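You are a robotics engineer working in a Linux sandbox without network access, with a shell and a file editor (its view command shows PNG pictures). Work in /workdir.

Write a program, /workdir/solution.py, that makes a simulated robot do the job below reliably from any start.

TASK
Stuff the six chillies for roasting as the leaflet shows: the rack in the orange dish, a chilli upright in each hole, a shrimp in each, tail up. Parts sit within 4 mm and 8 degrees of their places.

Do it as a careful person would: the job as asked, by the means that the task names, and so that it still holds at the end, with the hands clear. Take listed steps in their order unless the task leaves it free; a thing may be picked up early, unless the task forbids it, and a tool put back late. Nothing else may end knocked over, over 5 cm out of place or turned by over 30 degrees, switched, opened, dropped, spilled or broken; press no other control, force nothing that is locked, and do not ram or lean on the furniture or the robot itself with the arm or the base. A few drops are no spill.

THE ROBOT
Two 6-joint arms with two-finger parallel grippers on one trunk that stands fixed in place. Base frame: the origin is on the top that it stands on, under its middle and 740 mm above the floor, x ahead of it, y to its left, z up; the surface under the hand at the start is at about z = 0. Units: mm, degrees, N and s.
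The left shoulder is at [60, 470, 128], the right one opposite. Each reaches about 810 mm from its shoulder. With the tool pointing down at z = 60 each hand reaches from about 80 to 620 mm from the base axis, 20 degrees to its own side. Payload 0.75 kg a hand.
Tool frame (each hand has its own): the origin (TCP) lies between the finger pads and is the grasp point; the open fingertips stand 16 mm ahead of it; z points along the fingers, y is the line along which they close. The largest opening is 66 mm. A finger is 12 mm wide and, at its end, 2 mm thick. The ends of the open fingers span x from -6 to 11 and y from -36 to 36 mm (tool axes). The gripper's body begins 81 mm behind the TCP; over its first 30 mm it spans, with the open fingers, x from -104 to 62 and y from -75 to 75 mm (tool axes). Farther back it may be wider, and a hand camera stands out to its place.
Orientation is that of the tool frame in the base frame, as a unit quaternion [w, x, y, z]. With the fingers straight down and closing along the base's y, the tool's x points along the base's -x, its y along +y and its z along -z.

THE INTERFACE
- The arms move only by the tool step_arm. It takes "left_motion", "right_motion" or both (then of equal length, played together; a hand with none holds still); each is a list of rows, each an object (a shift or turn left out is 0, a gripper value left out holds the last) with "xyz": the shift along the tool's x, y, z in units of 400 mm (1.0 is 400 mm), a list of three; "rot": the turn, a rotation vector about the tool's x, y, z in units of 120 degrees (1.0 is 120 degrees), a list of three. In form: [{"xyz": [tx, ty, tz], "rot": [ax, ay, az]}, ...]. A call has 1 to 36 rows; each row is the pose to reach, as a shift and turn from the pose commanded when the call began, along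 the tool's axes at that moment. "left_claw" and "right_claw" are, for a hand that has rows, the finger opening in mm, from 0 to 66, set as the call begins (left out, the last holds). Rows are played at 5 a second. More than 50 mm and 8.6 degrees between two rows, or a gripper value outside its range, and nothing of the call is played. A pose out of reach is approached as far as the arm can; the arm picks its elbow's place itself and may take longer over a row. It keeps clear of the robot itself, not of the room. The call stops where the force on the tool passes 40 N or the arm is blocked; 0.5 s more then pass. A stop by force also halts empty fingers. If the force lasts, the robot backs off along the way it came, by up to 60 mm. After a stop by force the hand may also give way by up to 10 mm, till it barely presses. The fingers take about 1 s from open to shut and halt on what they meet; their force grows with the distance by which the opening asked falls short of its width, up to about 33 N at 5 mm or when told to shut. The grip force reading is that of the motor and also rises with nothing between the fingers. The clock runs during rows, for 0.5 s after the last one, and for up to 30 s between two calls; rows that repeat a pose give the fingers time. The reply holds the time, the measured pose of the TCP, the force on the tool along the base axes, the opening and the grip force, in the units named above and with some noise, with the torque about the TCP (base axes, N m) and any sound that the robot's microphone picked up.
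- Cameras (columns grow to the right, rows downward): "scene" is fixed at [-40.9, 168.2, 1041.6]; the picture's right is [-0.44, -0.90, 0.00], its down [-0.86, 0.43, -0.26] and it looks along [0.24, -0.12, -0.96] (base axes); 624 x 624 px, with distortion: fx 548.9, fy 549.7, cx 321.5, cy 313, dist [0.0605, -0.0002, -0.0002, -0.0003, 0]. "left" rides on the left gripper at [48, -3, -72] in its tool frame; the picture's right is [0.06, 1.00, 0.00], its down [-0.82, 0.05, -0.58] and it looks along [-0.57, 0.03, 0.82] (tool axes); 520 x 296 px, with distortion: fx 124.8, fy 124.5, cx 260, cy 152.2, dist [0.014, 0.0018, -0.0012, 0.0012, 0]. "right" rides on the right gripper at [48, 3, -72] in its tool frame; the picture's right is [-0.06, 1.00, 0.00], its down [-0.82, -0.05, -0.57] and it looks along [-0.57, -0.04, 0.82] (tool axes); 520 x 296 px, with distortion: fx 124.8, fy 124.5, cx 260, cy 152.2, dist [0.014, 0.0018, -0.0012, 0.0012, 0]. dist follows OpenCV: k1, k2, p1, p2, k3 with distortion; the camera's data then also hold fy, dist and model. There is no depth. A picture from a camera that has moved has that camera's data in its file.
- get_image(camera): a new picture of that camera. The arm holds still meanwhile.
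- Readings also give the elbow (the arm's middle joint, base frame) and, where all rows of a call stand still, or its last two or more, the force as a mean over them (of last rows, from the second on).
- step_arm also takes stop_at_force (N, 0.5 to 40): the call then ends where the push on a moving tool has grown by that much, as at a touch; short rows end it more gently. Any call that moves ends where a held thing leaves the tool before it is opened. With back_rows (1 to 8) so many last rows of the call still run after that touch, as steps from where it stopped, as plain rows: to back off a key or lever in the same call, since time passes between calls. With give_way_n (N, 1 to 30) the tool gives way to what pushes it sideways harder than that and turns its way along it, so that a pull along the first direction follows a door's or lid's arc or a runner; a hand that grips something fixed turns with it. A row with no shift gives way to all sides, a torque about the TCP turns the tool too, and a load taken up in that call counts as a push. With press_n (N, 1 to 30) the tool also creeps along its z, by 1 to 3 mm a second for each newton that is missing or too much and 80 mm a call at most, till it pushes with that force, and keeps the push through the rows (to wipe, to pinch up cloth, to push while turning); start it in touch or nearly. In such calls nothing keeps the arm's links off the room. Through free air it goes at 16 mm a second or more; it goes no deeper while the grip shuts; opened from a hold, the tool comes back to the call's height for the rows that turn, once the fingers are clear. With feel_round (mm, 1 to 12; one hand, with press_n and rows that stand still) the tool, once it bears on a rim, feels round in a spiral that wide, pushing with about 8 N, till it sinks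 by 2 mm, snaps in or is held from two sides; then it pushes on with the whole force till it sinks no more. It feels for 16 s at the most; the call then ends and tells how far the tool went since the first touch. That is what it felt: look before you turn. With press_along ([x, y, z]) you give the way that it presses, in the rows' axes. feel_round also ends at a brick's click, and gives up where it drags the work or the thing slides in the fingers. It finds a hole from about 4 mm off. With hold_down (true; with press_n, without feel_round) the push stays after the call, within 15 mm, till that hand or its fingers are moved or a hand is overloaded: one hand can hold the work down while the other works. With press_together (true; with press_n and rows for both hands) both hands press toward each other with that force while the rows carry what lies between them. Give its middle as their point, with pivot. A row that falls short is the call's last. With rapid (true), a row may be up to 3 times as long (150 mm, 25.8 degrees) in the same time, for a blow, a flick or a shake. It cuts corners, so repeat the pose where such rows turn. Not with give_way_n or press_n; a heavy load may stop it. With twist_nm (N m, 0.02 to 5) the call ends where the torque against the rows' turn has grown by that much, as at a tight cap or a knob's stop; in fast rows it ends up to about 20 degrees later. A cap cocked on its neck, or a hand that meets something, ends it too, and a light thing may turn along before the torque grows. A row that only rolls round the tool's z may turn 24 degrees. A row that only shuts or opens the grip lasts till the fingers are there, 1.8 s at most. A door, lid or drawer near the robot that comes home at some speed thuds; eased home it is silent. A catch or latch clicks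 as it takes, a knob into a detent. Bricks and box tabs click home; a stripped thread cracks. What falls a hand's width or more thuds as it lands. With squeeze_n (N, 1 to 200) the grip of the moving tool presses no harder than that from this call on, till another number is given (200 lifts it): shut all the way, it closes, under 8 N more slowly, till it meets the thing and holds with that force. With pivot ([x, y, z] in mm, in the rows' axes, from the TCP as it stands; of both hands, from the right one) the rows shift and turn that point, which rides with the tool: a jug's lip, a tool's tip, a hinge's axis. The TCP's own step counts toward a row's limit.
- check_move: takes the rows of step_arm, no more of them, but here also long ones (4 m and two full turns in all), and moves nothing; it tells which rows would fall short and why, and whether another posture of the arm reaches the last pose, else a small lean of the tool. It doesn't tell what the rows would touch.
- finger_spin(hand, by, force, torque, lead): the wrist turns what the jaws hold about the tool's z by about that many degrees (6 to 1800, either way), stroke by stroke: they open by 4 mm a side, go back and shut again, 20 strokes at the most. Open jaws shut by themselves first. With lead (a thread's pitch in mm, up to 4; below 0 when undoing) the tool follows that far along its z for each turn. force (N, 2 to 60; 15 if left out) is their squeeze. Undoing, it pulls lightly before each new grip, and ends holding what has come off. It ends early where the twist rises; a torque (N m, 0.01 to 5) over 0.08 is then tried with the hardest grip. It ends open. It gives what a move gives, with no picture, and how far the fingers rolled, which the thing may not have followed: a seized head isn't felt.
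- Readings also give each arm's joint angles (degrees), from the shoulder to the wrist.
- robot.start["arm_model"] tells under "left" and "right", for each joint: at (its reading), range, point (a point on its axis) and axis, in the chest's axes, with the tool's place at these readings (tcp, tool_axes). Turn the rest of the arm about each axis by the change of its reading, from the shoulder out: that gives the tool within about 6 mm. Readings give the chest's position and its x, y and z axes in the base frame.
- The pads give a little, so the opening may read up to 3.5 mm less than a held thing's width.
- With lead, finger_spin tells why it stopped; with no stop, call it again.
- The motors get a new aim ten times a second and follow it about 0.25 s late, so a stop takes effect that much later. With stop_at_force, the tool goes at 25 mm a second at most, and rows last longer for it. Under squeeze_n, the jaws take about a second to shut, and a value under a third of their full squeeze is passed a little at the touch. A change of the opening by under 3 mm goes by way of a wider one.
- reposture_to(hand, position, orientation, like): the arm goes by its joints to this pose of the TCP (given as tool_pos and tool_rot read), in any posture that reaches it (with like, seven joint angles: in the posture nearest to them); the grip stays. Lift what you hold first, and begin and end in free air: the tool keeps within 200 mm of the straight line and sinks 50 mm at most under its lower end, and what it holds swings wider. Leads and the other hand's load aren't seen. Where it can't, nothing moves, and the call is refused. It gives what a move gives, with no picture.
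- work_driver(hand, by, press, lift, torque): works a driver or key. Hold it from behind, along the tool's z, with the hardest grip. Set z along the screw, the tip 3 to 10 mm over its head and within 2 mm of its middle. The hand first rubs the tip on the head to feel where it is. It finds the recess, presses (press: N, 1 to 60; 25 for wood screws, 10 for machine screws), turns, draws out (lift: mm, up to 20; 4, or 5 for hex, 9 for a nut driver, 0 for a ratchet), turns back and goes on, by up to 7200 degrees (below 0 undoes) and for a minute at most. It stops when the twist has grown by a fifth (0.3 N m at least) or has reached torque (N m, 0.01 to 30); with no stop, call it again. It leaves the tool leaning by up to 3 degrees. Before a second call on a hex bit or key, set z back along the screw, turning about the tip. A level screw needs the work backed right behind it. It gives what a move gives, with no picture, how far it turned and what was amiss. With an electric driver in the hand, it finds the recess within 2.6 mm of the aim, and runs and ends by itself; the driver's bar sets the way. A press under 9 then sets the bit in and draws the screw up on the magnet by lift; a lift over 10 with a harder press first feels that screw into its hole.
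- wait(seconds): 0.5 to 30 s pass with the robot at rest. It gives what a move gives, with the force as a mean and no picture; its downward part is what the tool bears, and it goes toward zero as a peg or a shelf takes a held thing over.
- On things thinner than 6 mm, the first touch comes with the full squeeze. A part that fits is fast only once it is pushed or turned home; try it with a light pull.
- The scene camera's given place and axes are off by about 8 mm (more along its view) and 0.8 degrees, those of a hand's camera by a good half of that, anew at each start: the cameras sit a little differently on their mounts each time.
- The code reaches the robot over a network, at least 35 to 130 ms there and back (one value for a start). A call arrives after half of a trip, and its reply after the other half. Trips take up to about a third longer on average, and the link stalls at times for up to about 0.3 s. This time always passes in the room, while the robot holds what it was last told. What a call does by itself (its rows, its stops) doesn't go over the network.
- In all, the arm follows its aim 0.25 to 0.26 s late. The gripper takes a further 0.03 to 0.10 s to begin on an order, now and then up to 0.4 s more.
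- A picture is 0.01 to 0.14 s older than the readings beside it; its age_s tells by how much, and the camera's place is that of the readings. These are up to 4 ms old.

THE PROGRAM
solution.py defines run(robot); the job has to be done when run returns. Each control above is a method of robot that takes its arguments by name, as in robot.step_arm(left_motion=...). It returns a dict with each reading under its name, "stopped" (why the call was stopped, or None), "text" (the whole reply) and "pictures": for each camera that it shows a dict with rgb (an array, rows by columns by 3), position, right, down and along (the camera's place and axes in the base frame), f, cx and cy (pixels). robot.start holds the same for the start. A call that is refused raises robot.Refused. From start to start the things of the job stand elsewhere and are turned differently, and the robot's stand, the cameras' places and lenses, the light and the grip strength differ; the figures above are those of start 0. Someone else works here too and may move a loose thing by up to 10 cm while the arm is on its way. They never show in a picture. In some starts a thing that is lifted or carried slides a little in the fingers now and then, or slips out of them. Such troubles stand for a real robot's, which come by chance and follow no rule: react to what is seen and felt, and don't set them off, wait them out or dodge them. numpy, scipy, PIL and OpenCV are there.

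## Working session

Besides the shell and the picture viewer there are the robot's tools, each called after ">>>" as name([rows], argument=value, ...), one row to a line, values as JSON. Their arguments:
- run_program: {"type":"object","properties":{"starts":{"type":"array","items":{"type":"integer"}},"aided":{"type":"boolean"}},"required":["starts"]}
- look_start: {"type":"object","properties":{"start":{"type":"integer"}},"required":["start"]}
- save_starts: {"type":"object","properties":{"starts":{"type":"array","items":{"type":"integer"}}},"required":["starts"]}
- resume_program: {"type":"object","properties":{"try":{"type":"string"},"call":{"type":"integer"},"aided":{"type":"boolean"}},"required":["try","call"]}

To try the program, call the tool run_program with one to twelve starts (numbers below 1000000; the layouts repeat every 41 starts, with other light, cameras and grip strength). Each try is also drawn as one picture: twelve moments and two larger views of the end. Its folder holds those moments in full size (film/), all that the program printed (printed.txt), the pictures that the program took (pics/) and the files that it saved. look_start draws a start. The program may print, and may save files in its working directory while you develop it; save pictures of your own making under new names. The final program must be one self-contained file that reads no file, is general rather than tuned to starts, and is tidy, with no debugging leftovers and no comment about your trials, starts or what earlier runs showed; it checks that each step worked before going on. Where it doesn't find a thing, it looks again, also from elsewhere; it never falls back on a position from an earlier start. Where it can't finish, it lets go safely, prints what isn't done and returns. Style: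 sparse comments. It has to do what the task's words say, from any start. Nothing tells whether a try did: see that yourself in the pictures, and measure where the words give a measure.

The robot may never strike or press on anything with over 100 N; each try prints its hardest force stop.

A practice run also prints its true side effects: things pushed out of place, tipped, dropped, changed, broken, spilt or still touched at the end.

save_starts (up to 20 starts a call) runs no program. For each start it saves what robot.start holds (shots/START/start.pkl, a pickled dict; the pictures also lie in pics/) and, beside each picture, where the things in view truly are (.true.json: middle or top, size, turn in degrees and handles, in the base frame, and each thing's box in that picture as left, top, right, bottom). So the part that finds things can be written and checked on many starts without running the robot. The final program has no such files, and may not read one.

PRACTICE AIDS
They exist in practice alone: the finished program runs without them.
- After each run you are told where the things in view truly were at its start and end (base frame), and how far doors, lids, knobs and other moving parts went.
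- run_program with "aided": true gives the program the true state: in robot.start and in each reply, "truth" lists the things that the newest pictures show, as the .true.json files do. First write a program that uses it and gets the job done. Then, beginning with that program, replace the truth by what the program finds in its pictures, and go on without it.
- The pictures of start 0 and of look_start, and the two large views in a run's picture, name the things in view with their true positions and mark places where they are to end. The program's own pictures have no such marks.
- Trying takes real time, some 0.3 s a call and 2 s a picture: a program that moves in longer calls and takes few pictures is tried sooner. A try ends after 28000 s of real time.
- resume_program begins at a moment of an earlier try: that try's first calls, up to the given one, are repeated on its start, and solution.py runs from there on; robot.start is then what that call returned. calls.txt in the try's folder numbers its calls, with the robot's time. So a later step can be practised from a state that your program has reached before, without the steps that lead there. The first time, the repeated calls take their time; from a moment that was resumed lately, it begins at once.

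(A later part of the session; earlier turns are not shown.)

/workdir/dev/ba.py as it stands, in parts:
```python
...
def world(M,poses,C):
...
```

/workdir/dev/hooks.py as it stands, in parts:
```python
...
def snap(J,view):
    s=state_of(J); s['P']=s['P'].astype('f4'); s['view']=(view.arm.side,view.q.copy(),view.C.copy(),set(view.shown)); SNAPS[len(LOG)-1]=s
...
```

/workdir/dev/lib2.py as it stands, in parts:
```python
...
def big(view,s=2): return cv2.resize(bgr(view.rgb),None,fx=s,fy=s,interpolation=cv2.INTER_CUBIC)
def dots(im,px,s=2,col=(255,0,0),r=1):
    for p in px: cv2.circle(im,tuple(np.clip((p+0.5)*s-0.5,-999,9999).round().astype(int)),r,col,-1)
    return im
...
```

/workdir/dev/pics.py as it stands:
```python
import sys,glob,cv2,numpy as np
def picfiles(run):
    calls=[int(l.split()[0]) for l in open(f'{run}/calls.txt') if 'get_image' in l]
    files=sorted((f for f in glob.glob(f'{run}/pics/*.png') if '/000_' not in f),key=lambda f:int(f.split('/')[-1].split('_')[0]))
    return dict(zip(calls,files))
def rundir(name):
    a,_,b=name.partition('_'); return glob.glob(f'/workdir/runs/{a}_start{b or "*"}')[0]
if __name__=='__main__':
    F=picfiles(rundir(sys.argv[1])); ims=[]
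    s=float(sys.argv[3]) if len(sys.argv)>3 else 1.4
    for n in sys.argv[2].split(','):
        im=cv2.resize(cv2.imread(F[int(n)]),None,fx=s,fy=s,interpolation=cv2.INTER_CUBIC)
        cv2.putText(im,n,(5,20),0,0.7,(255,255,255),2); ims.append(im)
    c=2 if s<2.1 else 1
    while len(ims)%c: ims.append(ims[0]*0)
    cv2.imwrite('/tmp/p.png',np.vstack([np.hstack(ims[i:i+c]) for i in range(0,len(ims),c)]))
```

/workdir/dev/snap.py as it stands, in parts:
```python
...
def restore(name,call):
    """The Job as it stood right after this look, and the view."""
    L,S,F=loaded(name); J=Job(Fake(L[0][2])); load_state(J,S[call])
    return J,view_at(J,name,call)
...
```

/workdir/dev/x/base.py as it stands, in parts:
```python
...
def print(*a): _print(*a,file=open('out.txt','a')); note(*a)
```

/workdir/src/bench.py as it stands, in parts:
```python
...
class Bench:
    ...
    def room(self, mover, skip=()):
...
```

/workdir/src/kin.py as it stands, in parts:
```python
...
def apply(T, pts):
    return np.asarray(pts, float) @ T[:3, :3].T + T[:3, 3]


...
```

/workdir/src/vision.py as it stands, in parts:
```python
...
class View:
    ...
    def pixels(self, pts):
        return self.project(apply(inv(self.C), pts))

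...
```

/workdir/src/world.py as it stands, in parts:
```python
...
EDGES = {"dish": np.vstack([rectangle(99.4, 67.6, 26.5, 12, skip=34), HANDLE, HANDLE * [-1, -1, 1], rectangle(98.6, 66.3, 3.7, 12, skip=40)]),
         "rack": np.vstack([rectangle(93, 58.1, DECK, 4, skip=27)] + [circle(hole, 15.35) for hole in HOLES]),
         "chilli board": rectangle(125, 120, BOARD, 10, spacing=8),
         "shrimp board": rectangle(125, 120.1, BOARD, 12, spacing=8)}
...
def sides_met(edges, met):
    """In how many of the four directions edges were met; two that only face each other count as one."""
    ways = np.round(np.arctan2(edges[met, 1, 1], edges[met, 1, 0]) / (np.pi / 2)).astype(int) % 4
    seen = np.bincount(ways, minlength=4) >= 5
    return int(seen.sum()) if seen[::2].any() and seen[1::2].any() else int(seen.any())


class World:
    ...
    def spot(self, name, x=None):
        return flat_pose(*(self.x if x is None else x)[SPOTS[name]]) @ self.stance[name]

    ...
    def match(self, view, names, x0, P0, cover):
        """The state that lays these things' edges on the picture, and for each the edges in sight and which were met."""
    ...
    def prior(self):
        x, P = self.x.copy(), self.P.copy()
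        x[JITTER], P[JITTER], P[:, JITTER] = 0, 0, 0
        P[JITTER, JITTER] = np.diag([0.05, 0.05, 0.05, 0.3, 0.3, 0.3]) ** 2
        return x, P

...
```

```bash
cd /workdir; cat src/world.py src/room.py; sed -n 1,60p src/kin.py
```

```text
# ------------------------------------------------------------------- world

DECK, BOARD = 42.1, 8.0
HOLES = np.array([[x, y, DECK] for y in (29.0, -29.0) for x in (-57.0, 0.0, 57.0)])
HANDLE = np.vstack([segment([103, -30.3, 26], [113, -30.3, 26], 4), segment([114.4, -28, 26], [114.4, 28, 26]),
                    segment([113, 30.3, 26], [103, 30.3, 26], 4)])
EDGES = {"dish": np.vstack([rectangle(99.4, 67.6, 26.5, 12, skip=34), HANDLE, HANDLE * [-1, -1, 1], rectangle(98.6, 66.3, 3.7, 12, skip=40)]),
         "rack": np.vstack([rectangle(93, 58.1, DECK, 4, skip=27)] + [circle(hole, 15.35) for hole in HOLES]),
         "chilli board": rectangle(125, 120, BOARD, 10, spacing=8),
         "shrimp board": rectangle(125, 120.1, BOARD, 12, spacing=8)}
BOXES = {"dish": [([-100, -68, 0], [100, 68, 26.5]), ([-115, -31, 20], [115, 31, 26.5])],
         "rack": [([-93, -58, 0], [93, 58, DECK]), ([-95, -22, 0], [-91, 22, 70]), ([91, -22, 0], [95, 22, 70])],
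         "chilli board": [([-125, -120, 0], [125, 120, BOARD])],
         "shrimp board": [([-137, -120, 0], [137, 120, BOARD])]}
SILHOUETTES = ("dish", "chilli board")
SPOTS = {name: slice(42 + 3 * k, 45 + 3 * k) for k, name in enumerate(EDGES)}
ARMS = {"left": slice(0, 21), "right": slice(21, 42)}
JITTER = slice(-6, None)


def flat_stencils(name, cell):
    x, y = stencil_grid(195 if "board" in name else 140, cell)
    half = {"dish": (99, 67), "rack": (93, 58)}.get(name, (125, 120))
    out = np.maximum(np.abs(x) - half[0], np.abs(y) - half[1])
    inside, outside = (out < 0) & (out > -24), (out > 2) & (out < 22)
    if name == "rack":
        return {"pale": balanced(out < 0, outside)}
    if name == "shrimp board":
        strips = (np.abs(np.abs(x) - 131) < 9) & (np.abs(y) < 110)
        return {"white": balanced(inside, outside, 0.75), "green": balanced(strips, (np.abs(out - 6) < 9) & ~strips, 0.35)}
    return {"orange" if name == "dish" else "brown": balanced(inside, outside)}


def flat_guesses(view, name, lift=0.0, cell=4.0):
    z = EDGES[name][0, 0, 2]
    top = EDGES[name][np.abs(EDGES[name][:, 0, 2] - z) < 3]
    return view.scan(flat_stencils(name, cell), top, z + lift, cell, range(0, 180, 5), (0, -660), (680, 660), 60)


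def leaflet_guesses(view, behind, cell=4.0):
    """Where the leaflet's front meets the top."""
    x, y = stencil_grid(240, cell)
    band = np.abs(y) < 16
    stencils = {"pale": balanced(band & (y > 0) & (np.abs(x) < 210), band & ((y < 0) | (np.abs(x) > 216)))}
    hits = view.scan(stencils, segment([-205, 0, 0], [205, 0, 0], 12), 0.0, cell, range(-120, -59, 3), (behind - 60, -660), (760, 660), 60)
    return [hit for hit in hits if hit[1] > behind]


def split(T):
    """A pose as a place on the top (x, y, yaw) and a stance there (height and tilt)."""
    place = T[0, 3], T[1, 3], bearing(T[:3, 0])
    return place, inv(flat_pose(*place)) @ T


def sides_met(edges, met):
    """In how many of the four directions edges were met; two that only face each other count as one."""
    ways = np.round(np.arctan2(edges[met, 1, 1], edges[met, 1, 0]) / (np.pi / 2)).astype(int) % 4
    seen = np.bincount(ways, minlength=4) >= 5
    return int(seen.sum()) if seen[::2].any() and seen[1::2].any() else int(seen.any())


class World:
    """One Kalman filter over the errors of both arms and the places of dish, rack and boards."""

    def __init__(self, arms):
        self.arms = arms
        self.P = np.diag(np.r_[ERROR_SPREAD, ERROR_SPREAD, np.ones(3 * len(EDGES) + 6)] ** 2)
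        self.x = np.zeros(len(self.P))
        self.stance = dict.fromkeys(EDGES, pose())
        self.known = set()

    def spot(self, name, x=None):
        return flat_pose(*(self.x if x is None else x)[SPOTS[name]]) @ self.stance[name]

    def keep(self, x, P):
        self.x, self.P = x, P
        for arm in self.arms:
            arm.error = x[ARMS[arm.side]].copy()

    def loosen(self, name, mm, deg):
        self.P[SPOTS[name], SPOTS[name]] += np.diag([mm, mm, deg]) ** 2

    def camera(self, view, x):
        C, own = view.arm.camera(view.q, x[ARMS[view.arm.side]])
        J = np.zeros((6, len(x)))
        J[:, ARMS[view.arm.side]], J[:, JITTER] = own, np.eye(6)
        return C @ twist(x[JITTER]), J

    def relative(self, name, C, J, x):
        """How the camera moves against a thing, for each entry of the state."""
        J = J.copy()
        J[:, SPOTS[name]] = -np.c_[shift_columns(C)[:, :2], turn_columns(C, UP[None], self.spot(name, x)[:3, 3])]
        return J

    @staticmethod
    def solve(x0, P, x, J, miss, weight):
        """One step of the iterated update."""
        H = J.T @ (J * weight[:, None])
        after = np.linalg.solve(np.eye(len(x)) + P @ H, P)
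        return x0 + after @ (J.T @ (weight * miss) + H @ (x - x0)), (after + after.T) / 2

    def seat_camera(self, view):
        """Find how the camera sits on the hand, from the outline of the fingers."""
        arm, edges = view.arm, finger_edges(view.opening)
        seat = np.arange(len(self.x))[ARMS[arm.side]][SEAT]
        x, P = self.x.copy(), self.P
        grey = view.soft.mean(axis=2)
        if P[seat[-1], seat[-1]] > 4:
            bright = cv2.GaussianBlur(np.sqrt(np.minimum(view.soft.max(axis=2), 140)), (0, 0), 1.5)
            pts, _, normal = view.trace(edges, inv(arm.mount))

            def score(twists):
                px = view.project(untwisted(pts, twists))
                return (sample(bright, px - 2 * normal) - sample(bright, px + 2 * normal)).sum(1)

            x[seat] += best_of_draws(score, 1.5 * P[np.ix_(seat, seat)], draws=200)
        for reach in (4, 3, 2, 2):
            pts, px, normal = view.trace(edges, inv(MOUNTS[arm.side] @ twist(x[seat])))
            offset, contrast = find_edges(grey, px, -normal, reach)
            J = np.zeros((len(px), len(x)))
            J[:, seat] = view.slopes(pts, -normal)
            x, P = self.solve(self.x, self.P, x, J, offset, (contrast > 14) / (1 + (4 * offset / reach) ** 2) / 0.6 ** 2)
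        found = np.mean((contrast > 14) & (np.abs(offset) < 0.6)) > 0.6
        if found:
            self.keep(x, P)
            view.C = arm.camera(view.q, arm.error)[0]
            view.mask_fingers()
        return found

    def in_sight(self, view, name, C, x, cover):
        T, edges = self.spot(name, x), EDGES[name]
        pts, px, _ = view.trace(edges, inv(C) @ T)
        distance = np.linalg.norm(pts, axis=1)
        ok = view.clear(px, 4) & (pts[:, 2] > 0.4 * distance) & (C[2, 3] - T[2, 3] - edges[:, 0, 2] > 0.3 * distance)
        if name in SILHOUETTES:
            outside = ((apply(inv(T), C[:3, 3]) - edges[:, 0]) * np.cross(edges[:, 1], UP)).sum(1) > 10
            ok &= outside == (edges[:, 0, 2] < 5)
        if ok.any():
            ok[ok] = ~cover(name).hides(C[:3, 3], apply(T, edges[ok, 0]))
        return edges[ok]

    def match(self, view, names, x0, P0, cover):
        """The state that lays these things' edges on the picture, and for each the edges in sight and which were met."""
        x, P = x0.copy(), P0
        C, J = self.camera(view, x)
        parts = {name: self.in_sight(view, name, C, x, cover) for name in names}
        parts = {name: edges for name, edges in parts.items() if len(edges) >= 12}
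        if not parts:
            return x, P, {}
        traces = {name: view.trace(edges, inv(C) @ self.spot(name, x)) for name, edges in parts.items()}
        links = {name: self.relative(name, C, J, x) for name in parts}
        rows = np.vstack([view.slopes(traces[name][0], traces[name][2]) @ links[name] for name in parts])
        doubt = np.sqrt(np.percentile(((rows @ P) * rows).sum(1), 80))
        if doubt > 1.5:
            values, vectors = np.linalg.eigh(P)
            root = vectors * np.sqrt(np.maximum(values, 0))
            basis = root @ np.linalg.svd(rows @ root, full_matrices=False)[2][:9].T

            def score(Z):
                return sum(view.edge_strength(view.project(untwisted(pts[::2], Z @ (links[name] @ basis).T)), normal[::2]).sum(1)
                           for name, (pts, _, normal) in traces.items())

            x = x + basis @ best_of_draws(score, 1.3 * np.eye(9))
        for reach in (4, 4, 3, 2, 2):
            C, J = self.camera(view, x)
            rows, misses, weights, tally = [], [], [], {}
            for name, edges in parts.items():
                pts, px, normal = view.trace(edges, inv(C) @ self.spot(name, x))
                offset, contrast = find_edges(view.redness if name == "dish" else view.soft, px, normal, reach)
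                clear = view.clear(px)
                good = clear & (contrast > 0.07)
                rows.append(view.slopes(pts, normal) @ self.relative(name, C, J, x))
                misses.append(offset)
                weights.append(good / (1 + (4 * offset / reach) ** 2))
                tally[name] = edges[clear], (good & (np.abs(offset) < 0.8))[clear]
            x, P = self.solve(x0, P0, x, np.vstack(rows), np.concatenate(misses), np.concatenate(weights))
        return x, P, tally

    def prior(self):
        x, P = self.x.copy(), self.P.copy()
        x[JITTER], P[JITTER], P[:, JITTER] = 0, 0, 0
        P[JITTER, JITTER] = np.diag([0.05, 0.05, 0.05, 0.3, 0.3, 0.3]) ** 2
        return x, P

    def absorb(self, view, cover):
        """Learn from a picture. Gives the things that it shows where they were thought, and those that it misses there."""
        names, missed = sorted(self.known), set()
        while True:
            x, P, tally = self.match(view, names, *self.prior(), cover)
            share = {name: (met.sum() + 2) / (len(met) + 4) for name, (_, met) in tally.items()}
            worst = min(share, key=share.get, default=None)
            if worst is None or share[worst] > 0.5:
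                break
            names.remove(worst)
            if len(tally[worst][1]) > 40:
                missed.add(worst)
        if tally:
            own = ARMS[view.arm.side]
            P[own, own] += np.diag(np.r_[ERROR_SPREAD[:15] * 0.01, np.zeros(6)] ** 2)
            self.keep(x, P)
        view.C = self.camera(view, x)[0]
        return {name for name, (edges, met) in tally.items() if sides_met(edges, met) >= 2}, missed

    def admit(self, view, name, guesses, cover):
        """Try these places for a thing and keep the one whose edges the picture bears out best."""
        spot, best = SPOTS[name], None
        for guess in guesses:
            x, P = self.prior()
            x[spot], P[spot], P[:, spot] = guess, 0, 0
            C, J = self.camera(view, x)
            pts, _, normal = view.trace(EDGES[name], inv(C) @ self.spot(name, x))
            rows = view.slopes(pts, normal) @ self.relative(name, C, J, x)
            link = np.eye(len(x))
            link[spot] = -np.linalg.lstsq(rows[:, spot], rows, rcond=None)[0]
            link[spot, spot] = 0
            P = link @ P @ link.T
            P[spot, spot] += np.diag([5, 5, 3.0]) ** 2
            x, P, tally = self.match(view, [name], x, P, cover)
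            if tally:
                edges, met = tally[name]
                merit = met.sum() * met.mean()
                if met.sum() >= 28 and met.mean() > 0.68 and sides_met(edges, met) >= 3 and (best is None or merit > best[0]):
                    best = (merit, x, P)
        if best is not None:
            self.keep(*best[1:])
            self.known.add(name)
            view.C = self.camera(view, self.x)[0]
        return best is not None

    def put_into(self, name, other, T):
        """Note that a thing now stands at T, in or on another."""
        link = np.eye(len(self.x))
        link[SPOTS[name]] = link[SPOTS[other]]
        self.P = link @ self.P @ link.T
        self.x[SPOTS[name]], self.stance[name] = split(T)
        self.known.add(name)


# --------------------------------------------------------------- clearance

def finger_points(opening):
    back = np.array([0, 6, 12, 19, 26, 34, 42, 52, 62, 74, 86, 97.0])
    lo, hi = -0.7 - 0.37 * back, 9.5 + 0.2 * back
    inner, outer = 0.1 * back, 1.5 + 0.41 * back
    ring = [np.c_[lo + (hi - lo) * u, opening / 2 + y, 16 - back] for u in (0, 0.5, 1) for y in (inner, outer)]
    one = np.vstack(ring)
    return np.vstack([one, one * [1, -1, 1]])


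HAND_BALLS = np.array(
    [[x, y, -97, 17] for x in (-20, 12) for y in (-50, -25, 0, 25, 50)]
    + [[x, y, z, 15] for x, z in ((-92, -108), (-72, -100), (-80, -122), (-48, -112)) for y in (-10, 10)]
    + [[48, 0, -72, 17], [40, 0, -92, 15], [0, 0, -130, 38], [0, 0, -165, 35], [0, 0, -200, 42]], float)


FINGERS = len(finger_points(0))


def hand_balls(opening):
    return np.vstack([np.c_[finger_points(opening), np.zeros(FINGERS)], HAND_BALLS])


def arm_balls(arm, q, balls):
    elbow, wrist, T = arm.chain.frames(q + arm.error[ZEROS])
    F = arm.foot(arm.error)
    T = F @ T
    fore = wrist + (elbow - wrist) * np.linspace(0.15, 1, 6)[:, None]
    return np.vstack([np.c_[apply(T, balls[:, :3]), balls[:, 3]], np.c_[fore, np.full(6, 42.0)]])


def shaded(eye, pts, balls, both_ways=False):
    """Which points have one of these balls between them and the eye."""
    rays, spots = unit(pts - eye), balls[:, :3] - eye
    along = rays @ spots.T
    hit = (spots * spots).sum(1) - along ** 2 < np.maximum(balls[:, 3], 0) ** 2
    return (hit & (both_ways | (along < np.linalg.norm(pts - eye, axis=1)[:, None]))).any(axis=1)


def placed(T, balls, margin=0.0):
    return np.c_[apply(T, balls[:, :3]), balls[:, 3] + margin]


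class Room:
    """Boxes, balls and round posts that stand in the way of a hand or of a line of sight."""

    def __init__(self):
        self.boxes, self.posts, self.balls = [], [], np.zeros((0, 4))

    def box(self, T, low, high):
        low, high = np.asarray(low, float), np.asarray(high, float)
        self.boxes.append((inv(T), (low + high) / 2, (high - low) / 2))

    def add(self, balls):
        self.balls = np.vstack([self.balls, balls])

    def gaps(self, balls):
        pts = balls[:, :3]
        d = pts[:, 2].copy()
        beyond = [np.abs(apply(Ti, pts) - middle) - half for Ti, middle, half in self.boxes]
        beyond += [np.c_[np.hypot(pts[:, 0] - x, pts[:, 1] - y) - radius, pts[:, 2] - top] for x, y, radius, top in self.posts]
        for e in beyond:
            d = np.minimum(d, np.linalg.norm(np.maximum(e, 0), axis=1) + np.minimum(e.max(axis=1), 0))
        if len(self.balls):
            d = np.minimum(d, (cdist(pts, self.balls[:, :3]) - self.balls[:, 3]).min(axis=1))
        return d - balls[:, 3]

    def hides(self, eye, pts):
        hidden = shaded(eye, pts, self.balls + [0, 0, 0, 2])
        for Ti, middle, half in self.boxes:
            start = apply(Ti, eye) - middle
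            ray = apply(Ti, pts) - middle - start + 1e-9
            a, b = (-half - start) / ray, (half - start) / ray
            enter, leave = np.minimum(a, b).max(axis=1), np.maximum(a, b).min(axis=1)
            hidden |= (enter < leave) & (enter > 0) & (enter < 1)
        return hidden
from collections import namedtuple
from contextlib import suppress
from copy import copy
from dataclasses import dataclass
from functools import cached_property, partial
from itertools import chain, product

import cv2
import numpy as np
from scipy import ndimage
from scipy.spatial.distance import cdist
from scipy.spatial.transform import Rotation

UP = np.array([0.0, 0.0, 1.0])


# ---------------------------------------------------------------- geometry

def unit(v):
    v = np.asarray(v, float)
    return v / np.linalg.norm(v, axis=-1, keepdims=True)


def rot(vec_deg):
    return cv2.Rodrigues(np.radians(np.asarray(vec_deg, float)))[0]


def rotvec(R):
    return Rotation.from_matrix(R).as_rotvec(degrees=True)


def pose(R=None, p=(0, 0, 0)):
    T = np.eye(4)
    if R is not None:
        T[:3, :3] = R
    T[:3, 3] = p
    return T


def inv(T):
    return pose(T[:3, :3].T, -T[:3, :3].T @ T[:3, 3])


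def apply(T, pts):
    return np.asarray(pts, float) @ T[:3, :3].T + T[:3, 3]


def shifted(T, d):
    return pose(T[:3, :3], T[:3, 3] + d)


def raised(T, mm):
    return shifted(T, mm * UP)


def heading(deg):
    return np.array([np.cos(np.radians(deg)), np.sin(np.radians(deg)), 0.0])


def bearing(v):
```

```bash
cd /workdir; grep -E '#insp|nestle|straighten|nudge|#misfit' runs/027_start4/trace.txt | cut -c1-190 | sed 's/  */ /g' | head -90
```

```text
 90 163s #misfit 0.95 R-1,-1,0
 116 201s #insp 2 R-1,-1,-1 C t5 z40 || C[ 1.9 -4.5] aim [0. 0.]
 141 244s #insp 1 R-1,-1,-1 C t0 z40 || C[0.4 1.6] aim [0. 0.]
 164 288s #insp 0 R-1,-1,-1 C t2 z40 || C[-0.1 -1.1] aim [0. 0.]
 184 324s #insp 5 R-1,-1,-1 C t5 z40 || C[-1.1 -4.2] aim [0. 0.]
 208 366s #insp 4 R-1,-1,-1 C t5 z40 || C[-1.2 -4.6] aim [0. 0.]
 235 413s #insp 3 R-2,-1,0 C t5 z40 || C[ 2.6 -4.1] aim [0. 0.]
 241 428s #misfit 2.44 R-2,-1,0
 269 476s #insp 0 R-2,-1,0 C t0 z40 | S t12 spin-10 out3.1 sd-0.7 z71 || C[-0.4 0.4] S[-11.3 -0.8 -10. ] c[3.2 1.8 0.7] r-1.2 h[ 2.4 -1.5 0.7] aim [0. 0.]
 294 521s #insp 1 R-2,-1,0 C t0 z40 | S t10 spin-6 out3.8 sd-1.6 z70 || C[-0.7 0.5] S[-10.5 1.1 -7.2] c[4.1 1.9 0.6] r0.7 h[ 2.1 -1.7 1.3] aim [0. 0.]
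 317 567s #insp 2 R-2,-1,0 C t2 z40 | S t16 spin7 out-1.9 sd-8.3 z73 || C[-2.7 -0.6] S[-12.3 -10.7 5.6] c[-1.8 8.3 4.1] r-10.2 h[ 3.9 -0.7 2.2] aim [0. 0.]
 341 610s #insp 3 R-2,-1,0 C t5 z40 | S t15 spin147 out-40.3 sd6.3 z69 || C[ 1.6 -6.9] S[ -9.3 -16.1 146.2] c[-41.2 6. -0.1] r-11.4 h[-2.7 1.7 2.2] aim [0. 0.]
 341 610s nestle 3
 362 657s #insp 3 R-2,-1,0 C t1 z40 | S t6 spin0 out5.3 sd-1.4 z68 || C[-0.1 1.6] S[1.4 7.4 0.6] c[ 5.7 -1.1 -1.2] r5.8 h[ 0.5 -0.6 1.4] aim [0. 0.]
 385 701s #insp 4 R-2,-1,0 C t4 z40 | S t11 spin133 out-37.3 sd12.3 z69 || C[-1.1 -5.2] S[ -8.4 -9.8 133.3] c[-37.4 12. -0.9] r-8.5 h[-2.4 1.3 0.9] aim [0. 0.]
 385 701s nestle 4
 406 747s #insp 4 R-2,-1,0 C t0 z40 | S t4 spin0 out5.0 sd0.8 z69 || C[-0.4 0.6] S[1.5 3.3 0.2] c[ 5.4 1.5 -0.4] r2.7 h[2.5 2.3 0.7] aim [0. 0.]
 430 794s #insp 5 R-2,-1,0 C t4 z40 | S t7 spin-138 out-35.3 sd-15.7 z68 || C[ 1.1 -5.9] S[ 5.1 6.4 -138.2] c[-35.8 -16.9 -1.7] r7.7 h[-3.7 -1.6 0.6] aim [0. 0.]
 430 794s nestle 5
 464 862s #insp 5 R-1,-2,1 C t4 z40 | S t4 spin0 out1.2 sd-0.8 z71 || C[ 0.1 -4.2] S[ 4.2 -4.2 0.9] c[1. 1.4 2.3] r-0.0 h[2.8 3.5 0.9] aim [0. 0.]
 470 878s #misfit 2.52 R-1,-2,1
 470 878s nudge_rack
 490 917s #misfit 1.07 R0,0,0
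 494 923s #insp 0 R0,0,0 C t3 z40 | S t14 spin-9 out3.9 sd-1.9 z69 || C[-1.7 1.4] S[-13. 5.4 -9.7] c[ 4.6 0.5 -1.4] r4.1 h[ 0.2 -3.3 0.8] aim [0. 0.]
 498 932s #insp 1 R0,0,0 C t4 z40 | S t14 spin-7 out4.3 sd-3.8 z68 || C[-2.8 1.9] S[-12.5 5.3 -5.8] c[ 4.6 3. -1.2] r3.6 h[ 0.3 -2.1 1.1] aim [0. 0.]
 502 941s #insp 2 R0,0,0 C t5 z40 | S t15 spin9 out3.8 sd-10.5 z69 || C[-3.4 2.5] S[-13.6 -1.4 10.3] c[ 3.5 9.2 -2.1] r-4.1 h[ 4. -1.7 -1.2] aim [0. 0.]
 506 950s #insp 3 R0,0,0 C t4 z40 | S t8 spin1 out4.7 sd-3.6 z68 || C[ 3.4 -0.8] S[3.5 6.2 0.5] c[ 4.3 -3.8 -1.7] r7.0 h[ 0. -1.7 0.5] aim [0. 0.]
 510 959s #insp 4 R0,0,0 C t4 z40 | S t10 spin0 out5.0 sd-4.3 z69 || C[ 3.5 -0.6] S[ 6.9 1.3 -1.8] c[ 4.6 -4.7 -1. ] r1.9 h[ 3. 0.1 -0.4] aim [0. 0.]
 514 968s #insp 5 R0,0,0 C t4 z40 | S t8 spin1 out4.1 sd-4.2 z69 || C[ 3.6 -0.9] S[5.4 2. 0.5] c[ 3.7 -4.6 0.2] r2.9 h[ 1.7 -1.4 1.1] aim [0. 0.]
 514 968s nestle 0
 538 1011s #insp 0 R-2,1,1 C t1 z40 | S t9 spin7 out5.5 sd-3.1 z68 || C[0.7 1.5] S[-2.6 8.1 8.5] c[ 5.2 3.7 -2.5] r6.6 h[ 0.1 -0.6 0.5] aim [0. 0.]
 538 1011s nestle 0
 564 1056s #insp 0 R-2,1,1 C t0 z40 | S t4 spin0 out5.3 sd1.0 z69 || C[0.7 1.6] S[1. 3.9 0.1] c[ 5.6 -0.6 -1.1] r2.3 h[ 2.3 -0. 0.3] aim [-0.6 0. ]
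 564 1056s nestle 0
 584 1093s #insp 0 R-3,1,2 C t6 z40 | S t6 spin0 out-3.3 sd-0.5 z72 || C[ 0.6 -7.2] S[-0. -5. 0.7] c[-3.4 0. 1.8] r2.2 h[-0.8 -0.1 0.5] aim [-1.2 0. ]
 584 1093s nestle 1
 612 1138s #insp 1 R-5,1,0 C t2 z40 | S t9 spin0 out5.7 sd-2.0 z67 || C[0.5 1. ] S[-0.2 9.5 -0.5] c[ 5. 0.5 -2.5] r8.5 h[-1.2 0.5 0.9] aim [0. 0.]
 612 1138s nestle 1
 640 1185s #insp 1 R-5,1,0 C t0 z40 | S t6 spin1 out6.2 sd-0.1 z68 || C[0.7 1.3] S[-0. 6. 0.5] c[ 5.8 0.5 -1. ] r4.7 h[1.4 0.4 1.1] aim [-0.6 0. ]
 640 1185s nestle 1
 665 1226s #insp 1 R-5,1,0 C t6 z40 | S t6 spin0 out-3.5 sd-2.1 z72 || C[ 0.1 -6.8] S[-0.2 -5.9 -0.2] c[-2.4 1.8 2.3] r0.9 h[0.7 1.7 0.6] aim [-1.2 0. ]
 665 1226s nestle 2
 691 1275s #insp 2 R-6,1,0 C t4 z40 | S t4 spin14 out-2.2 sd-5.2 z71 || C[-0.6 -4.8] S[-0.4 -4.7 14.1] c[-3.4 5.5 1.4] r0.1 h[-0.8 1.2 0.2] aim [0. 0.]
 691 1275s nestle 2
 715 1316s #insp 2 R-6,1,0 C t0 z40 | S t7 spin-1 out5.5 sd2.4 z68 || C[0.6 1.4] S[ 1.2 7.8 -0.2] c[ 5.9 -1.1 -1.7] r6.4 h[ 0.6 -0.3 1.1] aim [0. 0.]
 715 1316s nestle 2
 741 1359s #insp 2 R-5,1,0 C t6 z40 | S t6 spin1 out-3.9 sd1.3 z72 || C[ 0.9 -6.9] S[ 1.4 -7.8 1.2] c[-4.9 -1.2 1.4] r-1.0 h[-0.8 -0.6 -0.6] aim [-0.6 0. ]
 741 1359s nestle 2
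 765 1400s #insp 2 R-5,1,0 C t1 z40 | S t6 spin0 out6.1 sd0.2 z68 || C[0.6 2.2] S[0.8 6.3 0.5] c[ 6.2 0.4 -1.3] r4.1 h[1.5 0.7 0.9] aim [2. 0.5]
 765 1400s nestle 3
 785 1434s #insp 3 R-5,1,0 C t0 z40 | S t8 spin-3 out5.3 sd-1.4 z68 || C[-0.3 1.6] S[-0.3 8. -3.8] c[ 5.7 -1.6 -1.5] r6.4 h[ 0.3 -0.4 1.3] aim [0. 0.]
 785 1434s nestle 3
 806 1469s #insp 3 R-5,1,0 C t6 z40 | S t6 spin0 out-2.2 sd0.1 z72 || C[-0.4 -7.4] S[-1.6 -6.3 0.7] c[-2.1 0.1 2.9] r1.1 h[ 1.4 -1.1 1. ] aim [-0.6 0. ]
 806 1469s nestle 3
 829 1507s #insp 3 R-5,1,0 C t2 z40 | S t2 spin-1 out3.7 sd1.3 z70 || C[-1.7 -1.8] S[-1.1 1.1 -1.1] c[3.4 1. 0.5] r2.9 h[2. 0.5 0.8] aim [0.1 0.1]
 829 1507s nestle 4
 852 1544s #insp 4 R-5,1,0 C t2 z40 | S t12 spin-4 out5.2 sd-0.2 z66 || C[-1. 1.3] S[-1.8 9. -5.6] c[ 4.8 -0.7 -3.3] r7.8 h[-1.1 0.3 -0.2] aim [0. 0.]
 852 1544s nestle 4
 873 1579s #insp 4 R-5,1,0 C t6 z40 | S t6 spin4 out-4.5 sd1.9 z72 || C[-0.1 -7.8] S[-1.2 -7.3 2.2] c[-3.7 1.5 2.5] r0.5 h[0.3 0.1 0.5] aim [-0.6 0. ]
 873 1579s nestle 4
 892 1612s #insp 4 R-5,1,0 C t0 z40 | S t1 spin1 out4.0 sd0.6 z70 || C[-0.4 0.4] S[2.5 0.4 1.3] c[4.7 1.3 0.6] r0.0 h[3.4 2.2 0.8] aim [ 1.5 -0.9]
 892 1612s nestle 5
 918 1656s #insp 5 R-4,1,0 C t3 z40 | S t9 spin-4 out5.9 sd-2.8 z67 || C[1.2 1.9] S[ 0.1 6.7 -4.7] c[ 5.8 -3.6 -2.1] r4.8 h[ 1.1 -1.8 0.3] aim [0. 0.]
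 918 1656s nestle 5
 946 1702s #insp 5 R-4,1,0 C t6 z40 | S t6 spin0 out-3.0 sd0.4 z72 || C[ 0.6 -6.3] S[ 2.6 -5.7 0.6] c[-1.7 0.4 3.1] r0.6 h[1.4 1.8 1.4] aim [-0.6 0. ]
 946 1702s nestle 5
 972 1747s #insp 5 R-4,1,1 C t3 z40 | S t1 spin-1 out2.5 sd-2.6 z70 || C[ 1. -3.1] S[ 2.5 -2.9 -0.6] c[ 2.3 -1.6 1.7] r0.2 h[3.3 0.1 0.7] aim [ 0.2 -0.2]
 978 1764s #misfit 4.53 R-4,1,1
 978 1764s nudge_rack
 998 1804s #misfit 1.60 R-1,0,-1
1002 1810s #insp 0 R-1,0,-1 C t6 z40 | S t15 spin0 out7.6 sd0.3 z65 || C[0.3 5.4] S[ 1.7 15.4 1. ] c[ 7. 0.9 -4.6] r10.0 h[-2.4 1.3 1.2] aim [ 0.8 -0.4]
1006 1819s #insp 1 R-1,0,-1 C t6 z40 | S t15 spin0 out6.9 sd-2.2 z65 || C[-0.2 5.4] S[ 0.1 15.6 0.9] c[ 7. 2.1 -4.6] r10.2 h[-2.6 1.7 1.2] aim [-0.1 -1.6]
1010 1828s #insp 2 R-1,0,-1 C t6 z40 | S t12 spin1 out8.2 sd0.0 z66 || C[1. 5.1] S[ 1.9 12.6 0.7] c[ 7.7 0.4 -4. ] r7.6 h[-0.5 1.2 0.7] aim [1.4 0.5]
1014 1837s #insp 3 R-1,0,-1 C t0 z40 | S t5 spin0 out6.1 sd0.5 z69 || C[-0.3 1.3] S[-1.6 5.2 -0.9] c[ 5.6 -0.1 -1.1] r3.8 h[ 1.6 -0.7 0.7] aim [-0.5 0.1]
1018 1846s #insp 4 R-1,0,-1 C t0 z40 | S t3 spin1 out5.2 sd0.8 z69 || C[-0.5 0.6] S[0.9 1.6 0.8] c[5.2 0.8 0.1] r0.9 h[3.3 1. 0.6] aim [ 0.9 -0.9]
1022 1855s #insp 5 R-1,0,-1 C t5 z40 | S t5 spin0 out0.1 sd-3.0 z71 || C[ 3. -4.9] S[ 0.9 -4.7 -0.3] c[-0.2 -3.8 2.4] r0.1 h[ 2.1 -2.8 1.1] aim [-1.8 1.1]
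1022 1855s nestle 0
1048 1899s #insp 0 R-1,0,-1 C t1 z40 | S t7 spin0 out5.2 sd2.9 z68 || C[1.3 1.2] S[3.7 6.6 0.4] c[ 5.6 -2.4 -1.4] r5.4 h[ 0.9 -0.4 0.9] aim [ 0.8 -0.4]
1048 1899s nestle 0
1069 1937s #insp 0 R-1,0,-1 C t4 z40 | S t4 spin-2 out-0.4 sd1.1 z71 || C[ 0.6 -4.7] S[ 0. -3.8 -1.9] c[-2.1 -1.6 1.3] r0.9 h[-0.5 -0.9 0.2] aim [ 0.2 -0.4]
1069 1937s nestle 1
1094 1981s #insp 1 R-1,0,-1 C t2 z40 | S t4 spin0 out3.9 sd2.6 z69 || C[ 2.7 -1. ] S[2.8 3.3 0.6] c[ 4.1 -3. -0.3] r4.3 h[ 1.4 -1.3 0.8] aim [-0.1 -1.6]
1094 1981s nestle 1
1119 2023s #insp 1 R-1,0,-1 C t6 z40 | S t6 spin-1 out-1.4 sd1.8 z72 || C[ 1.1 -6.7] S[ 0.2 -4.4 -1.8] c[-3.1 -2.2 2.1] r2.2 h[-0.8 -1.4 1. ] aim [-0.7 -1.6]
1119 2023s nestle 1
1143 2064s #insp 1 R-1,0,-1 C t1 z40 | S t8 spin1 out5.9 sd-2.0 z68 || C[0.1 2.2] S[0.8 7.7 1.5] c[ 6.3 1.5 -1.4] r5.6 h[0.9 1.4 1.3] aim [1.3 0.1]
1143 2064s nestle 2
1168 2107s #insp 2 R-1,0,-1 C t0 z40 | S t3 spin0 out5.3 sd0.7 z69 || C[0.6 1.5] S[1.3 4. 0.4] c[ 5.4 -0.5 -0.7] r2.5 h[2.1 0.2 0.7] aim [1.4 0.5]
1168 2107s nestle 2
1195 2151s #insp 2 R-1,0,-1 C t0 z40 | S t4 spin1 out4.9 sd-1.2 z69 || C[0.6 1.2] S[1.2 4.4 1.2] c[ 5.6 1.3 -0.9] r3.3 h[2.1 1.6 0.6] aim [0.8 0.5]
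```

View /workdir/start0/pics/000_scene.png

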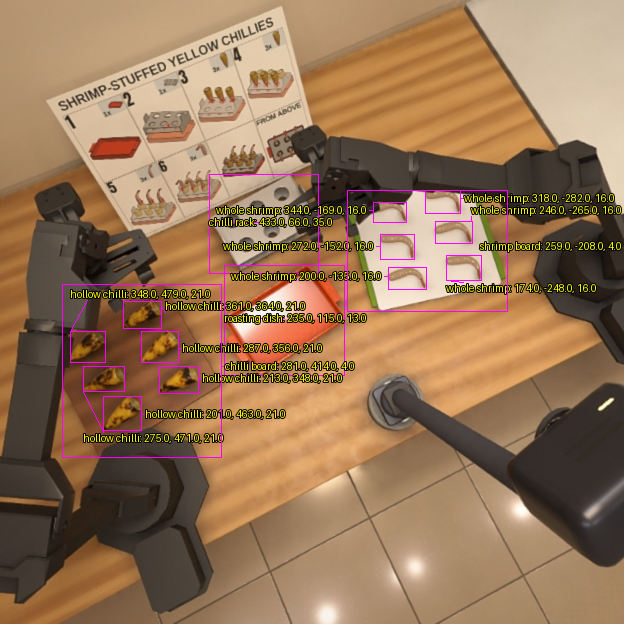

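```bash
cd /workdir; cp -r src /tmp/src_bak_1520; cat dev/snap.py dev/sub.py dev/stand_data.py dev/w1.py dev/w2.py dev/insp.py; sed -n 60,80p src/kin.py
```

```text
import os; os.environ['PARTS']='kin arm room vision shapes world food plan bench job'
exec(open('/workdir/dev/lib2.py').read()); cv2.setNumThreads(1)
from pics import picfiles,rundir
from functools import lru_cache
@lru_cache(4)
def loaded(name):
    d=rundir(name); return pickle.load(open(d+'/log.pkl','rb')),pickle.load(open(d+'/snaps.pkl','rb')),picfiles(d)
_h=open('/workdir/dev/hooks.py').read(); exec(_h[_h.index('def load_state'):_h.index('def snap(')])
def restore(name,call):
    """The Job as it stood right after this look, and the view."""
    L,S,F=loaded(name); J=Job(Fake(L[0][2])); load_state(J,S[call])
    return J,view_at(J,name,call)
def view_at(J,name,call):
    L,S,F=loaded(name); side,q,C,shown=S[call]['view']; arm=next(a for a in J.arms if a.side==side)
    keep=arm.q,arm.opening; arm.q,arm.opening=S[call]['arms'][J.arms.index(arm)][:2]
    v=View(arm,dict(L[call][2]['pictures'][side],rgb=cv2.imread(F[call])[...,::-1])); v.C,v.shown=C,shown; arm.q,arm.opening=keep
    J.views[arm]=v
    return v
def overlay(view,kind,T,s=3,col=(255,0,0),im=None):
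    im=big(view,s) if im is None else im
    e,_=kind.outline(apply(inv(T),view.C[:3,3])); return dots(im,view.pixels(apply(T,e[:,0])),s,col)
def sub(f,a,b):
    f='/workdir/src/'+f if '/' not in f else f
    s=open(f).read(); assert s.count(a)==1,(f,a,s.count(a)); open(f,'w').write(s.replace(a,b))
def between(f,a,z,b):
    f='/workdir/src/'+f if '/' not in f else f
    s=open(f).read(); assert s.count(a)==1,(f,a,s.count(a)); i=s.index(a); j=s.index(z,i+len(a)) if z else len(s); open(f,'w').write(s[:i]+b+s[j:])
exec(open('/workdir/dev/snap.py').read())
def cases(names):
    for name in names:
        tr=open(rundir(name)+'/trace.txt').read().split('\n'); S=loaded(name)[1]; begin=None
        for l in tr:
            w=l.split()
            if len(w)>3 and w[2]=='inspect': begin,hole=int(w[0]),int(w[3])
            if len(w)>2 and w[2]=='fits' and begin is not None:
                calls=[k for k in sorted(S) if begin<k<=int(w[0]) and 'rack' in S[k]['view'][3]]
                if len(calls)<2: continue
                J,_=restore(name,calls[-1]); views=[view_at(J,name,k) for k in calls]
                r=[t for k in calls for t in S[k]['truth'] if t['name']=='chilli rack'][-1]; a=np.radians(r['yaw']); X=np.array([np.cos(a),np.sin(a)]); X*=np.sign(-X[1]); Y=np.array([-X[1],X[0]])
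                s=1 if hole<3 else -1; H=np.array(r['centre'][:2])+HOLES[hole][0]*X+HOLES[hole][1]*Y; tc=ts=None
                for t in [t for k in calls for t in S[k]['truth']]:
                    c=np.array(t['centre']); yaw=np.radians(t['yaw'])
                    if t['name'][0]=='h' and np.linalg.norm(c[:2]-H)<12: tc=dict(tilt=t['tilt'],z=c[2],out=(c[:2]-H)@Y*s,sd=-s*(c[:2]-H)@X,size=t['size'])
                    if t['name'][0]=='w' and c[2]>50 and np.linalg.norm(c[:2]-20*np.array([np.cos(yaw),np.sin(yaw)])-H)<20:
                        ts=dict(tilt=t['tilt'],spin=wrap(t['yaw']-bearing(s*Y)),out=(c[:2]-H)@Y*s-18,sd=-s*(c[:2]-H)@X,z=c[2])
                yield name,calls,J,views,hole,tc,ts
exec(open('/workdir/dev/stand_data.py').read())
out=[]
for name,calls,J,views,hole,tc,ts in cases(sys.argv[2:]):
    p=J.standing(SHRIMP,hole)
    if p is None or ts is None: continue
    t0=time.time(); f=J.measure_standing(p,views[:2]); dt=time.time()-t0; p.put(f.T); turn,c=J.posture(p)
    e=np.array([c[0]-ts['out'],c[1]-ts['sd'],c[2]+69.5-ts['z'],wrap(J.spin(p)-ts['spin']),angle(f.T[:3,2],UP)-ts['tilt']])
    red=np.array([sample(v.likeness['red'],v.pixels(apply(f.T,np.vstack([SHRIMP.shape.centres[16:],SHRIMP.shape.centres[-1]+np.outer([3,6,9],SHRIMP.shape.along[-1])])))) for v in views[:2]])
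    out.append(dict(name=name,call=calls[-1],hole=hole,e=e,q=f.quality,n=f.count,red=red,dt=dt,head=(inv(J.world.spot('rack')@SHRIMP.seat(hole))@f.T)[:3,3],ts=ts,nv=len(views)))
pickle.dump(out,open(sys.argv[1],'wb'))
import pickle,numpy as np
np.set_printoptions(precision=1,suppress=True,linewidth=200)
R=pickle.load(open('/tmp/a.pkl','rb'))+pickle.load(open('/tmp/b.pkl','rb'))
E=np.array([r['e'] for r in R]); bad=(np.abs(E[:,:3]).max(1)>2.2)|(np.abs(E[:,3])>5)|(np.abs(E[:,4])>4.5); q=np.array([r['q'] for r in R])
print(len(R),'bad',bad.sum(),'mean',E[~bad].mean(0).round(2).tolist(),'sd',E[~bad].std(0).round(2).tolist(),'q pct',np.percentile(q[~bad],[0,1,5,25,50]).round(2).tolist(),'dt',np.mean([r['dt'] for r in R]).round(2))
print('red',np.mean([r['red'] for r,b in zip(R,bad) if not b],(0,1)))
for r,b in zip(R,bad):
    if b: print(r['name'],r['call'],r['hole'],r['e'],'q%.2f'%r['q'],'n',r['n'],'head',r['head'],'tilt',r['ts']['tilt'],'z',r['ts']['z'])
import sys,re,numpy as np
sys.path.insert(0,'/workdir/dev')
from pics import rundir
def rows(name):
    last=''
    for line in open(rundir(name)+'/trace.txt'):
        w=line.split()
        if len(w)>3 and w[2]=='nestle': last=w[3]
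        m=re.search(r'^\s*(\d+).*#insp (\d) (\S+)\s+C t(\d+) z\d+ \| S t(\d+) spin(\S+) out(\S+) sd(\S+) z(\d+) \|\| C\[(.*?)\] S\[(.*?)\] c\[(.*?)\] r(\S+) h\[(.*?)\]',line)
        if m:
            f=lambda s:np.array(s.split(),float)
            yield dict(name=name,i=int(m[1]),hole=int(m[2]),fresh=last==m[2],ct=int(m[4]),st=int(m[5]),spin=float(m[6]),out=float(m[7]),sd=float(m[8]),z=int(m[9]),C=f(m[10]),S=f(m[11]),c=f(m[12]),r=float(m[13]),h=f(m[14]))
            last=''
def bearing(v):
    return float(np.degrees(np.arctan2(v[1], v[0])))


def wrap(deg, period=360.0):
    return (deg + period / 2) % period - period / 2


def angle(a, b):
    return float(np.degrees(np.arccos(np.clip(unit(a) @ unit(b), -1, 1))))


def flat_pose(x, y, yaw, z=0.0):
    return pose(rot([0, 0, yaw]), [x, y, z])


def tool_axes(head, lean):
    """Fingers down, the tool's x along `head`, the fingers swung toward it by `lean`."""
    return rot([0, 0, head]) @ rot([0, -lean, 0]) @ np.diag([1.0, -1.0, -1.0])
```

```bash
cd /workdir; for s in 10 11 13; do echo == $s; grep -n -B4 "isn't seen\|isn't where\|no way to grip" runs/027_start$s/trace.txt | grep -v "SETBACK in \(fill\|set_right\|nestle\|regrip\)" | cut -c1-150 | sed 's/  */ /g' | head -24; done
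```

```text
== 10
253- 170 296s travel left [77. 41. 46. 7. 77. 27.] 0.0s
254- 171 296s look left [ 170.7 -124.9 140.2] sh[ 6.1 -1.8 -0.2] 0.0s
255- 172 300s travel left [ 80. 47. 39. 10. 87. -93.] 0.0s
256- 173 300s look left [ 127.2 -122.7 124.9] sh[ 6.1 -1.8 -0.1] 0.0s
257: 173 300s SETBACK in inspect the rack isn't seen
258: 173 300s SETBACK in inspect the rack isn't seen
--
596- 356 635s stands chilli [164. -16.1 40. ] err [ 8. -1.1 -0. ] tilt 2.2/0 yaw 172/-128.0 posture [ 1.2 1.9 -0. ] [ 1.5 -0.3 -0. ]
597- 356 635s stands shrimp [163.8 2.9 72.1] err [9.8 0.9 0.1] tilt 18.7/15 yaw 80/82.0 posture [-20.4 4.6 -92.5] [-13.8 -18.9 2.6]
598- 356 635s nestle 3
599- 356 635s regrip <shrimp 3 [163.8 2.9 72.1]> _
600: 356 635s SETBACK in plan_regrip no way to grip the shrimp from above
604- 356 635s recover
605- 356 635s fill shrimp 3
606- 356 635s nestle 3
607- 356 635s regrip <shrimp 3 [163.8 2.9 72.1]> _
608: 356 635s SETBACK in plan_regrip no way to grip the shrimp from above
612- 356 635s recover
613- 356 635s fill shrimp 3
614- 356 635s nestle 3
615- 356 635s regrip <shrimp 3 [163.8 2.9 72.1]> _
616: 356 635s SETBACK in plan_regrip no way to grip the shrimp from above
620- 356 635s recover
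621- 356 635s fill shrimp 3
== 11
753- 524 960s plan_regrip Plan(-4,left,<rack None [241. -77.1 4. ]>) 0.0s
754- 524 960s close_on left <rack None [241. -77.1 4. ]> @[ 2. -0. 69.5] _ _
755- 525 963s travel left [ 71. 42. 47. 5. 80. -24.] 0.0s
756- 526 963s look left [239.4 -81.1 118.4] sh[1.2 0.5 0.6] 0.0s
757: 526 963s SETBACK in close_on the rack isn't where it was
759: 526 963s SETBACK in nudge_rack the rack isn't where it was
760: 526 963s SETBACK in seat_rack the rack isn't where it was
--
2857-1950 3423s travel left [ 70. 37. 52. 13. 90. -94.] 0.0s
2858-1951 3423s look left [199.4 -39.7 144.5] sh[1.2 0.5 0.5] 0.0s
2859-1952 3429s travel left [ 77. 37. 52. -11. 90. 92.] 0.0s
2860-1953 3429s look left [221.1 -33.2 145.2] sh[1.2 0.5 0.5] DOUBT rack 0.0s
2861:1953 3429s SETBACK in inspect the rack isn't seen
2862:1953 3429s SETBACK in inspect the rack isn't seen
--
2885-1961 3443s plan_regrip Plan(-3,left,<shrimp 5 [193.2 -40.1 69.9]>) 0.9s
2886-1961 3443s close_on left <shrimp 5 [193.2 -40.1 69.9]> @[ 8.9 -0. 60. ] _ _
2887-1962 3449s travel left [ 76. 45. 36. -2. 103. -108.] 0.0s
2888-1963 3449s look left [202.2 -42.2 145.8] sh[1.2 0.5 0.5] DOUBT rack 0.0s
2889:1963 3449s SETBACK in close_on the rack isn't where it was
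--
2899-1963 3449s plan_regrip Plan(-3,left,<shrimp 5 [193.2 -40.1 69.9]>) 1.0s
2900-1963 3449s close_on left <shrimp 5 [193.2 -40.1 69.9]> @[ 8.9 -0. 60. ] _ _
2901-1964 3451s travel left [ 76. 45. 36. -3. 103. -108.] 0.0s
== 13
683- 453 828s stands chilli [157.7 -28.1 40. ] err [ 4.7 1.9 -0. ] tilt 5.0/3 yaw 171/175.0 posture [ 4.6 -1.8 -0. ] [ 0.5 -1.3 -0.1]
684- 453 828s stands shrimp [174. -17.9 71.7] err [ 5. 2.1 -0.3] tilt 15.1/14 yaw 14/13.0 posture [ -13.2 16.6 -157.3] [-31.7 -13.3 2.2]
685- 453 828s nestle 5
686- 453 828s regrip <shrimp 5 [174. -17.9 71.7]> _
687: 453 828s SETBACK in plan_regrip no way to grip the shrimp from above
691- 453 828s recover
692- 453 828s fill shrimp 5
693- 453 828s nestle 5
694- 453 828s regrip <shrimp 5 [174. -17.9 71.7]> _
695: 453 828s SETBACK in plan_regrip no way to grip the shrimp from above
699- 453 828s recover
700- 453 828s fill shrimp 5
701- 453 828s nestle 5
702- 453 828s regrip <shrimp 5 [174. -17.9 71.7]> _
703: 453 828s SETBACK in plan_regrip no way to grip the shrimp from above
707- 453 828s recover
708- 453 828s fill shrimp 5
709- 453 828s nestle 5
710- 453 828s regrip <shrimp 5 [174. -17.9 71.7]> _
711: 453 828s SETBACK in plan_regrip no way to grip the shrimp from above
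715- 453 828s recover
716- 453 828s fill shrimp 5
717- 453 828s nestle 5
718- 453 828s regrip <shrimp 5 [174. -17.9 71.7]> _
```

```bash
cd /workdir; diff -rq src /tmp/src_bak_1520; cat > dev/y1.py <<'E'
exec(open('/workdir/dev/snap.py').read())
ims=[]
for name,call in (('027_10',171),('027_10',173),('027_11',526),('027_11',1953),('027_11',1963),('027_13',533)):
    J,v=restore(name,call); arm=v.arm
    cover=lambda n:J.room(arm,[n])
    x,P,t=J.world.match(v,['rack'],*J.world.prior(),cover)
    im=big(v,2)
    e=EDGES['rack']; T=J.world.spot('rack'); im=dots(im,v.pixels(apply(T,e[:,0])),2,(255,255,255))
    if t:
        edges,met=t['rack']; print(name,call,len(met),met.sum(),sides_met(edges,met),np.bincount(np.round(np.arctan2(edges[met,1,1],edges[met,1,0])/(np.pi/2)).astype(int)%4,minlength=4))
        im=dots(im,v.pixels(apply(T,edges[met,0])),2,(0,255,0)); im=dots(im,v.pixels(apply(T,edges[~met,0])),2,(0,0,255))
    else: print(name,call,'none')
    ims.append(im[:520,120:920])
cv2.imwrite('/tmp/o.png',np.vstack([np.hstack(ims[i:i+2]) for i in (0,2,4)]))
E
export OMP_NUM_THREADS=1; python3 dev/y1.py
```

```text
027_10 171 53 37 1 [15  4 14  4]
027_10 173 61 42 1 [33  4  1  4]
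027_11 526 18 16 1 [4 8 4 0]
027_11 1953 57 28 2 [12 11  4  1]
027_11 1963 50 24 2 [12 11  1  0]
027_13 533 29 25 3 [10  8  7  0]
```

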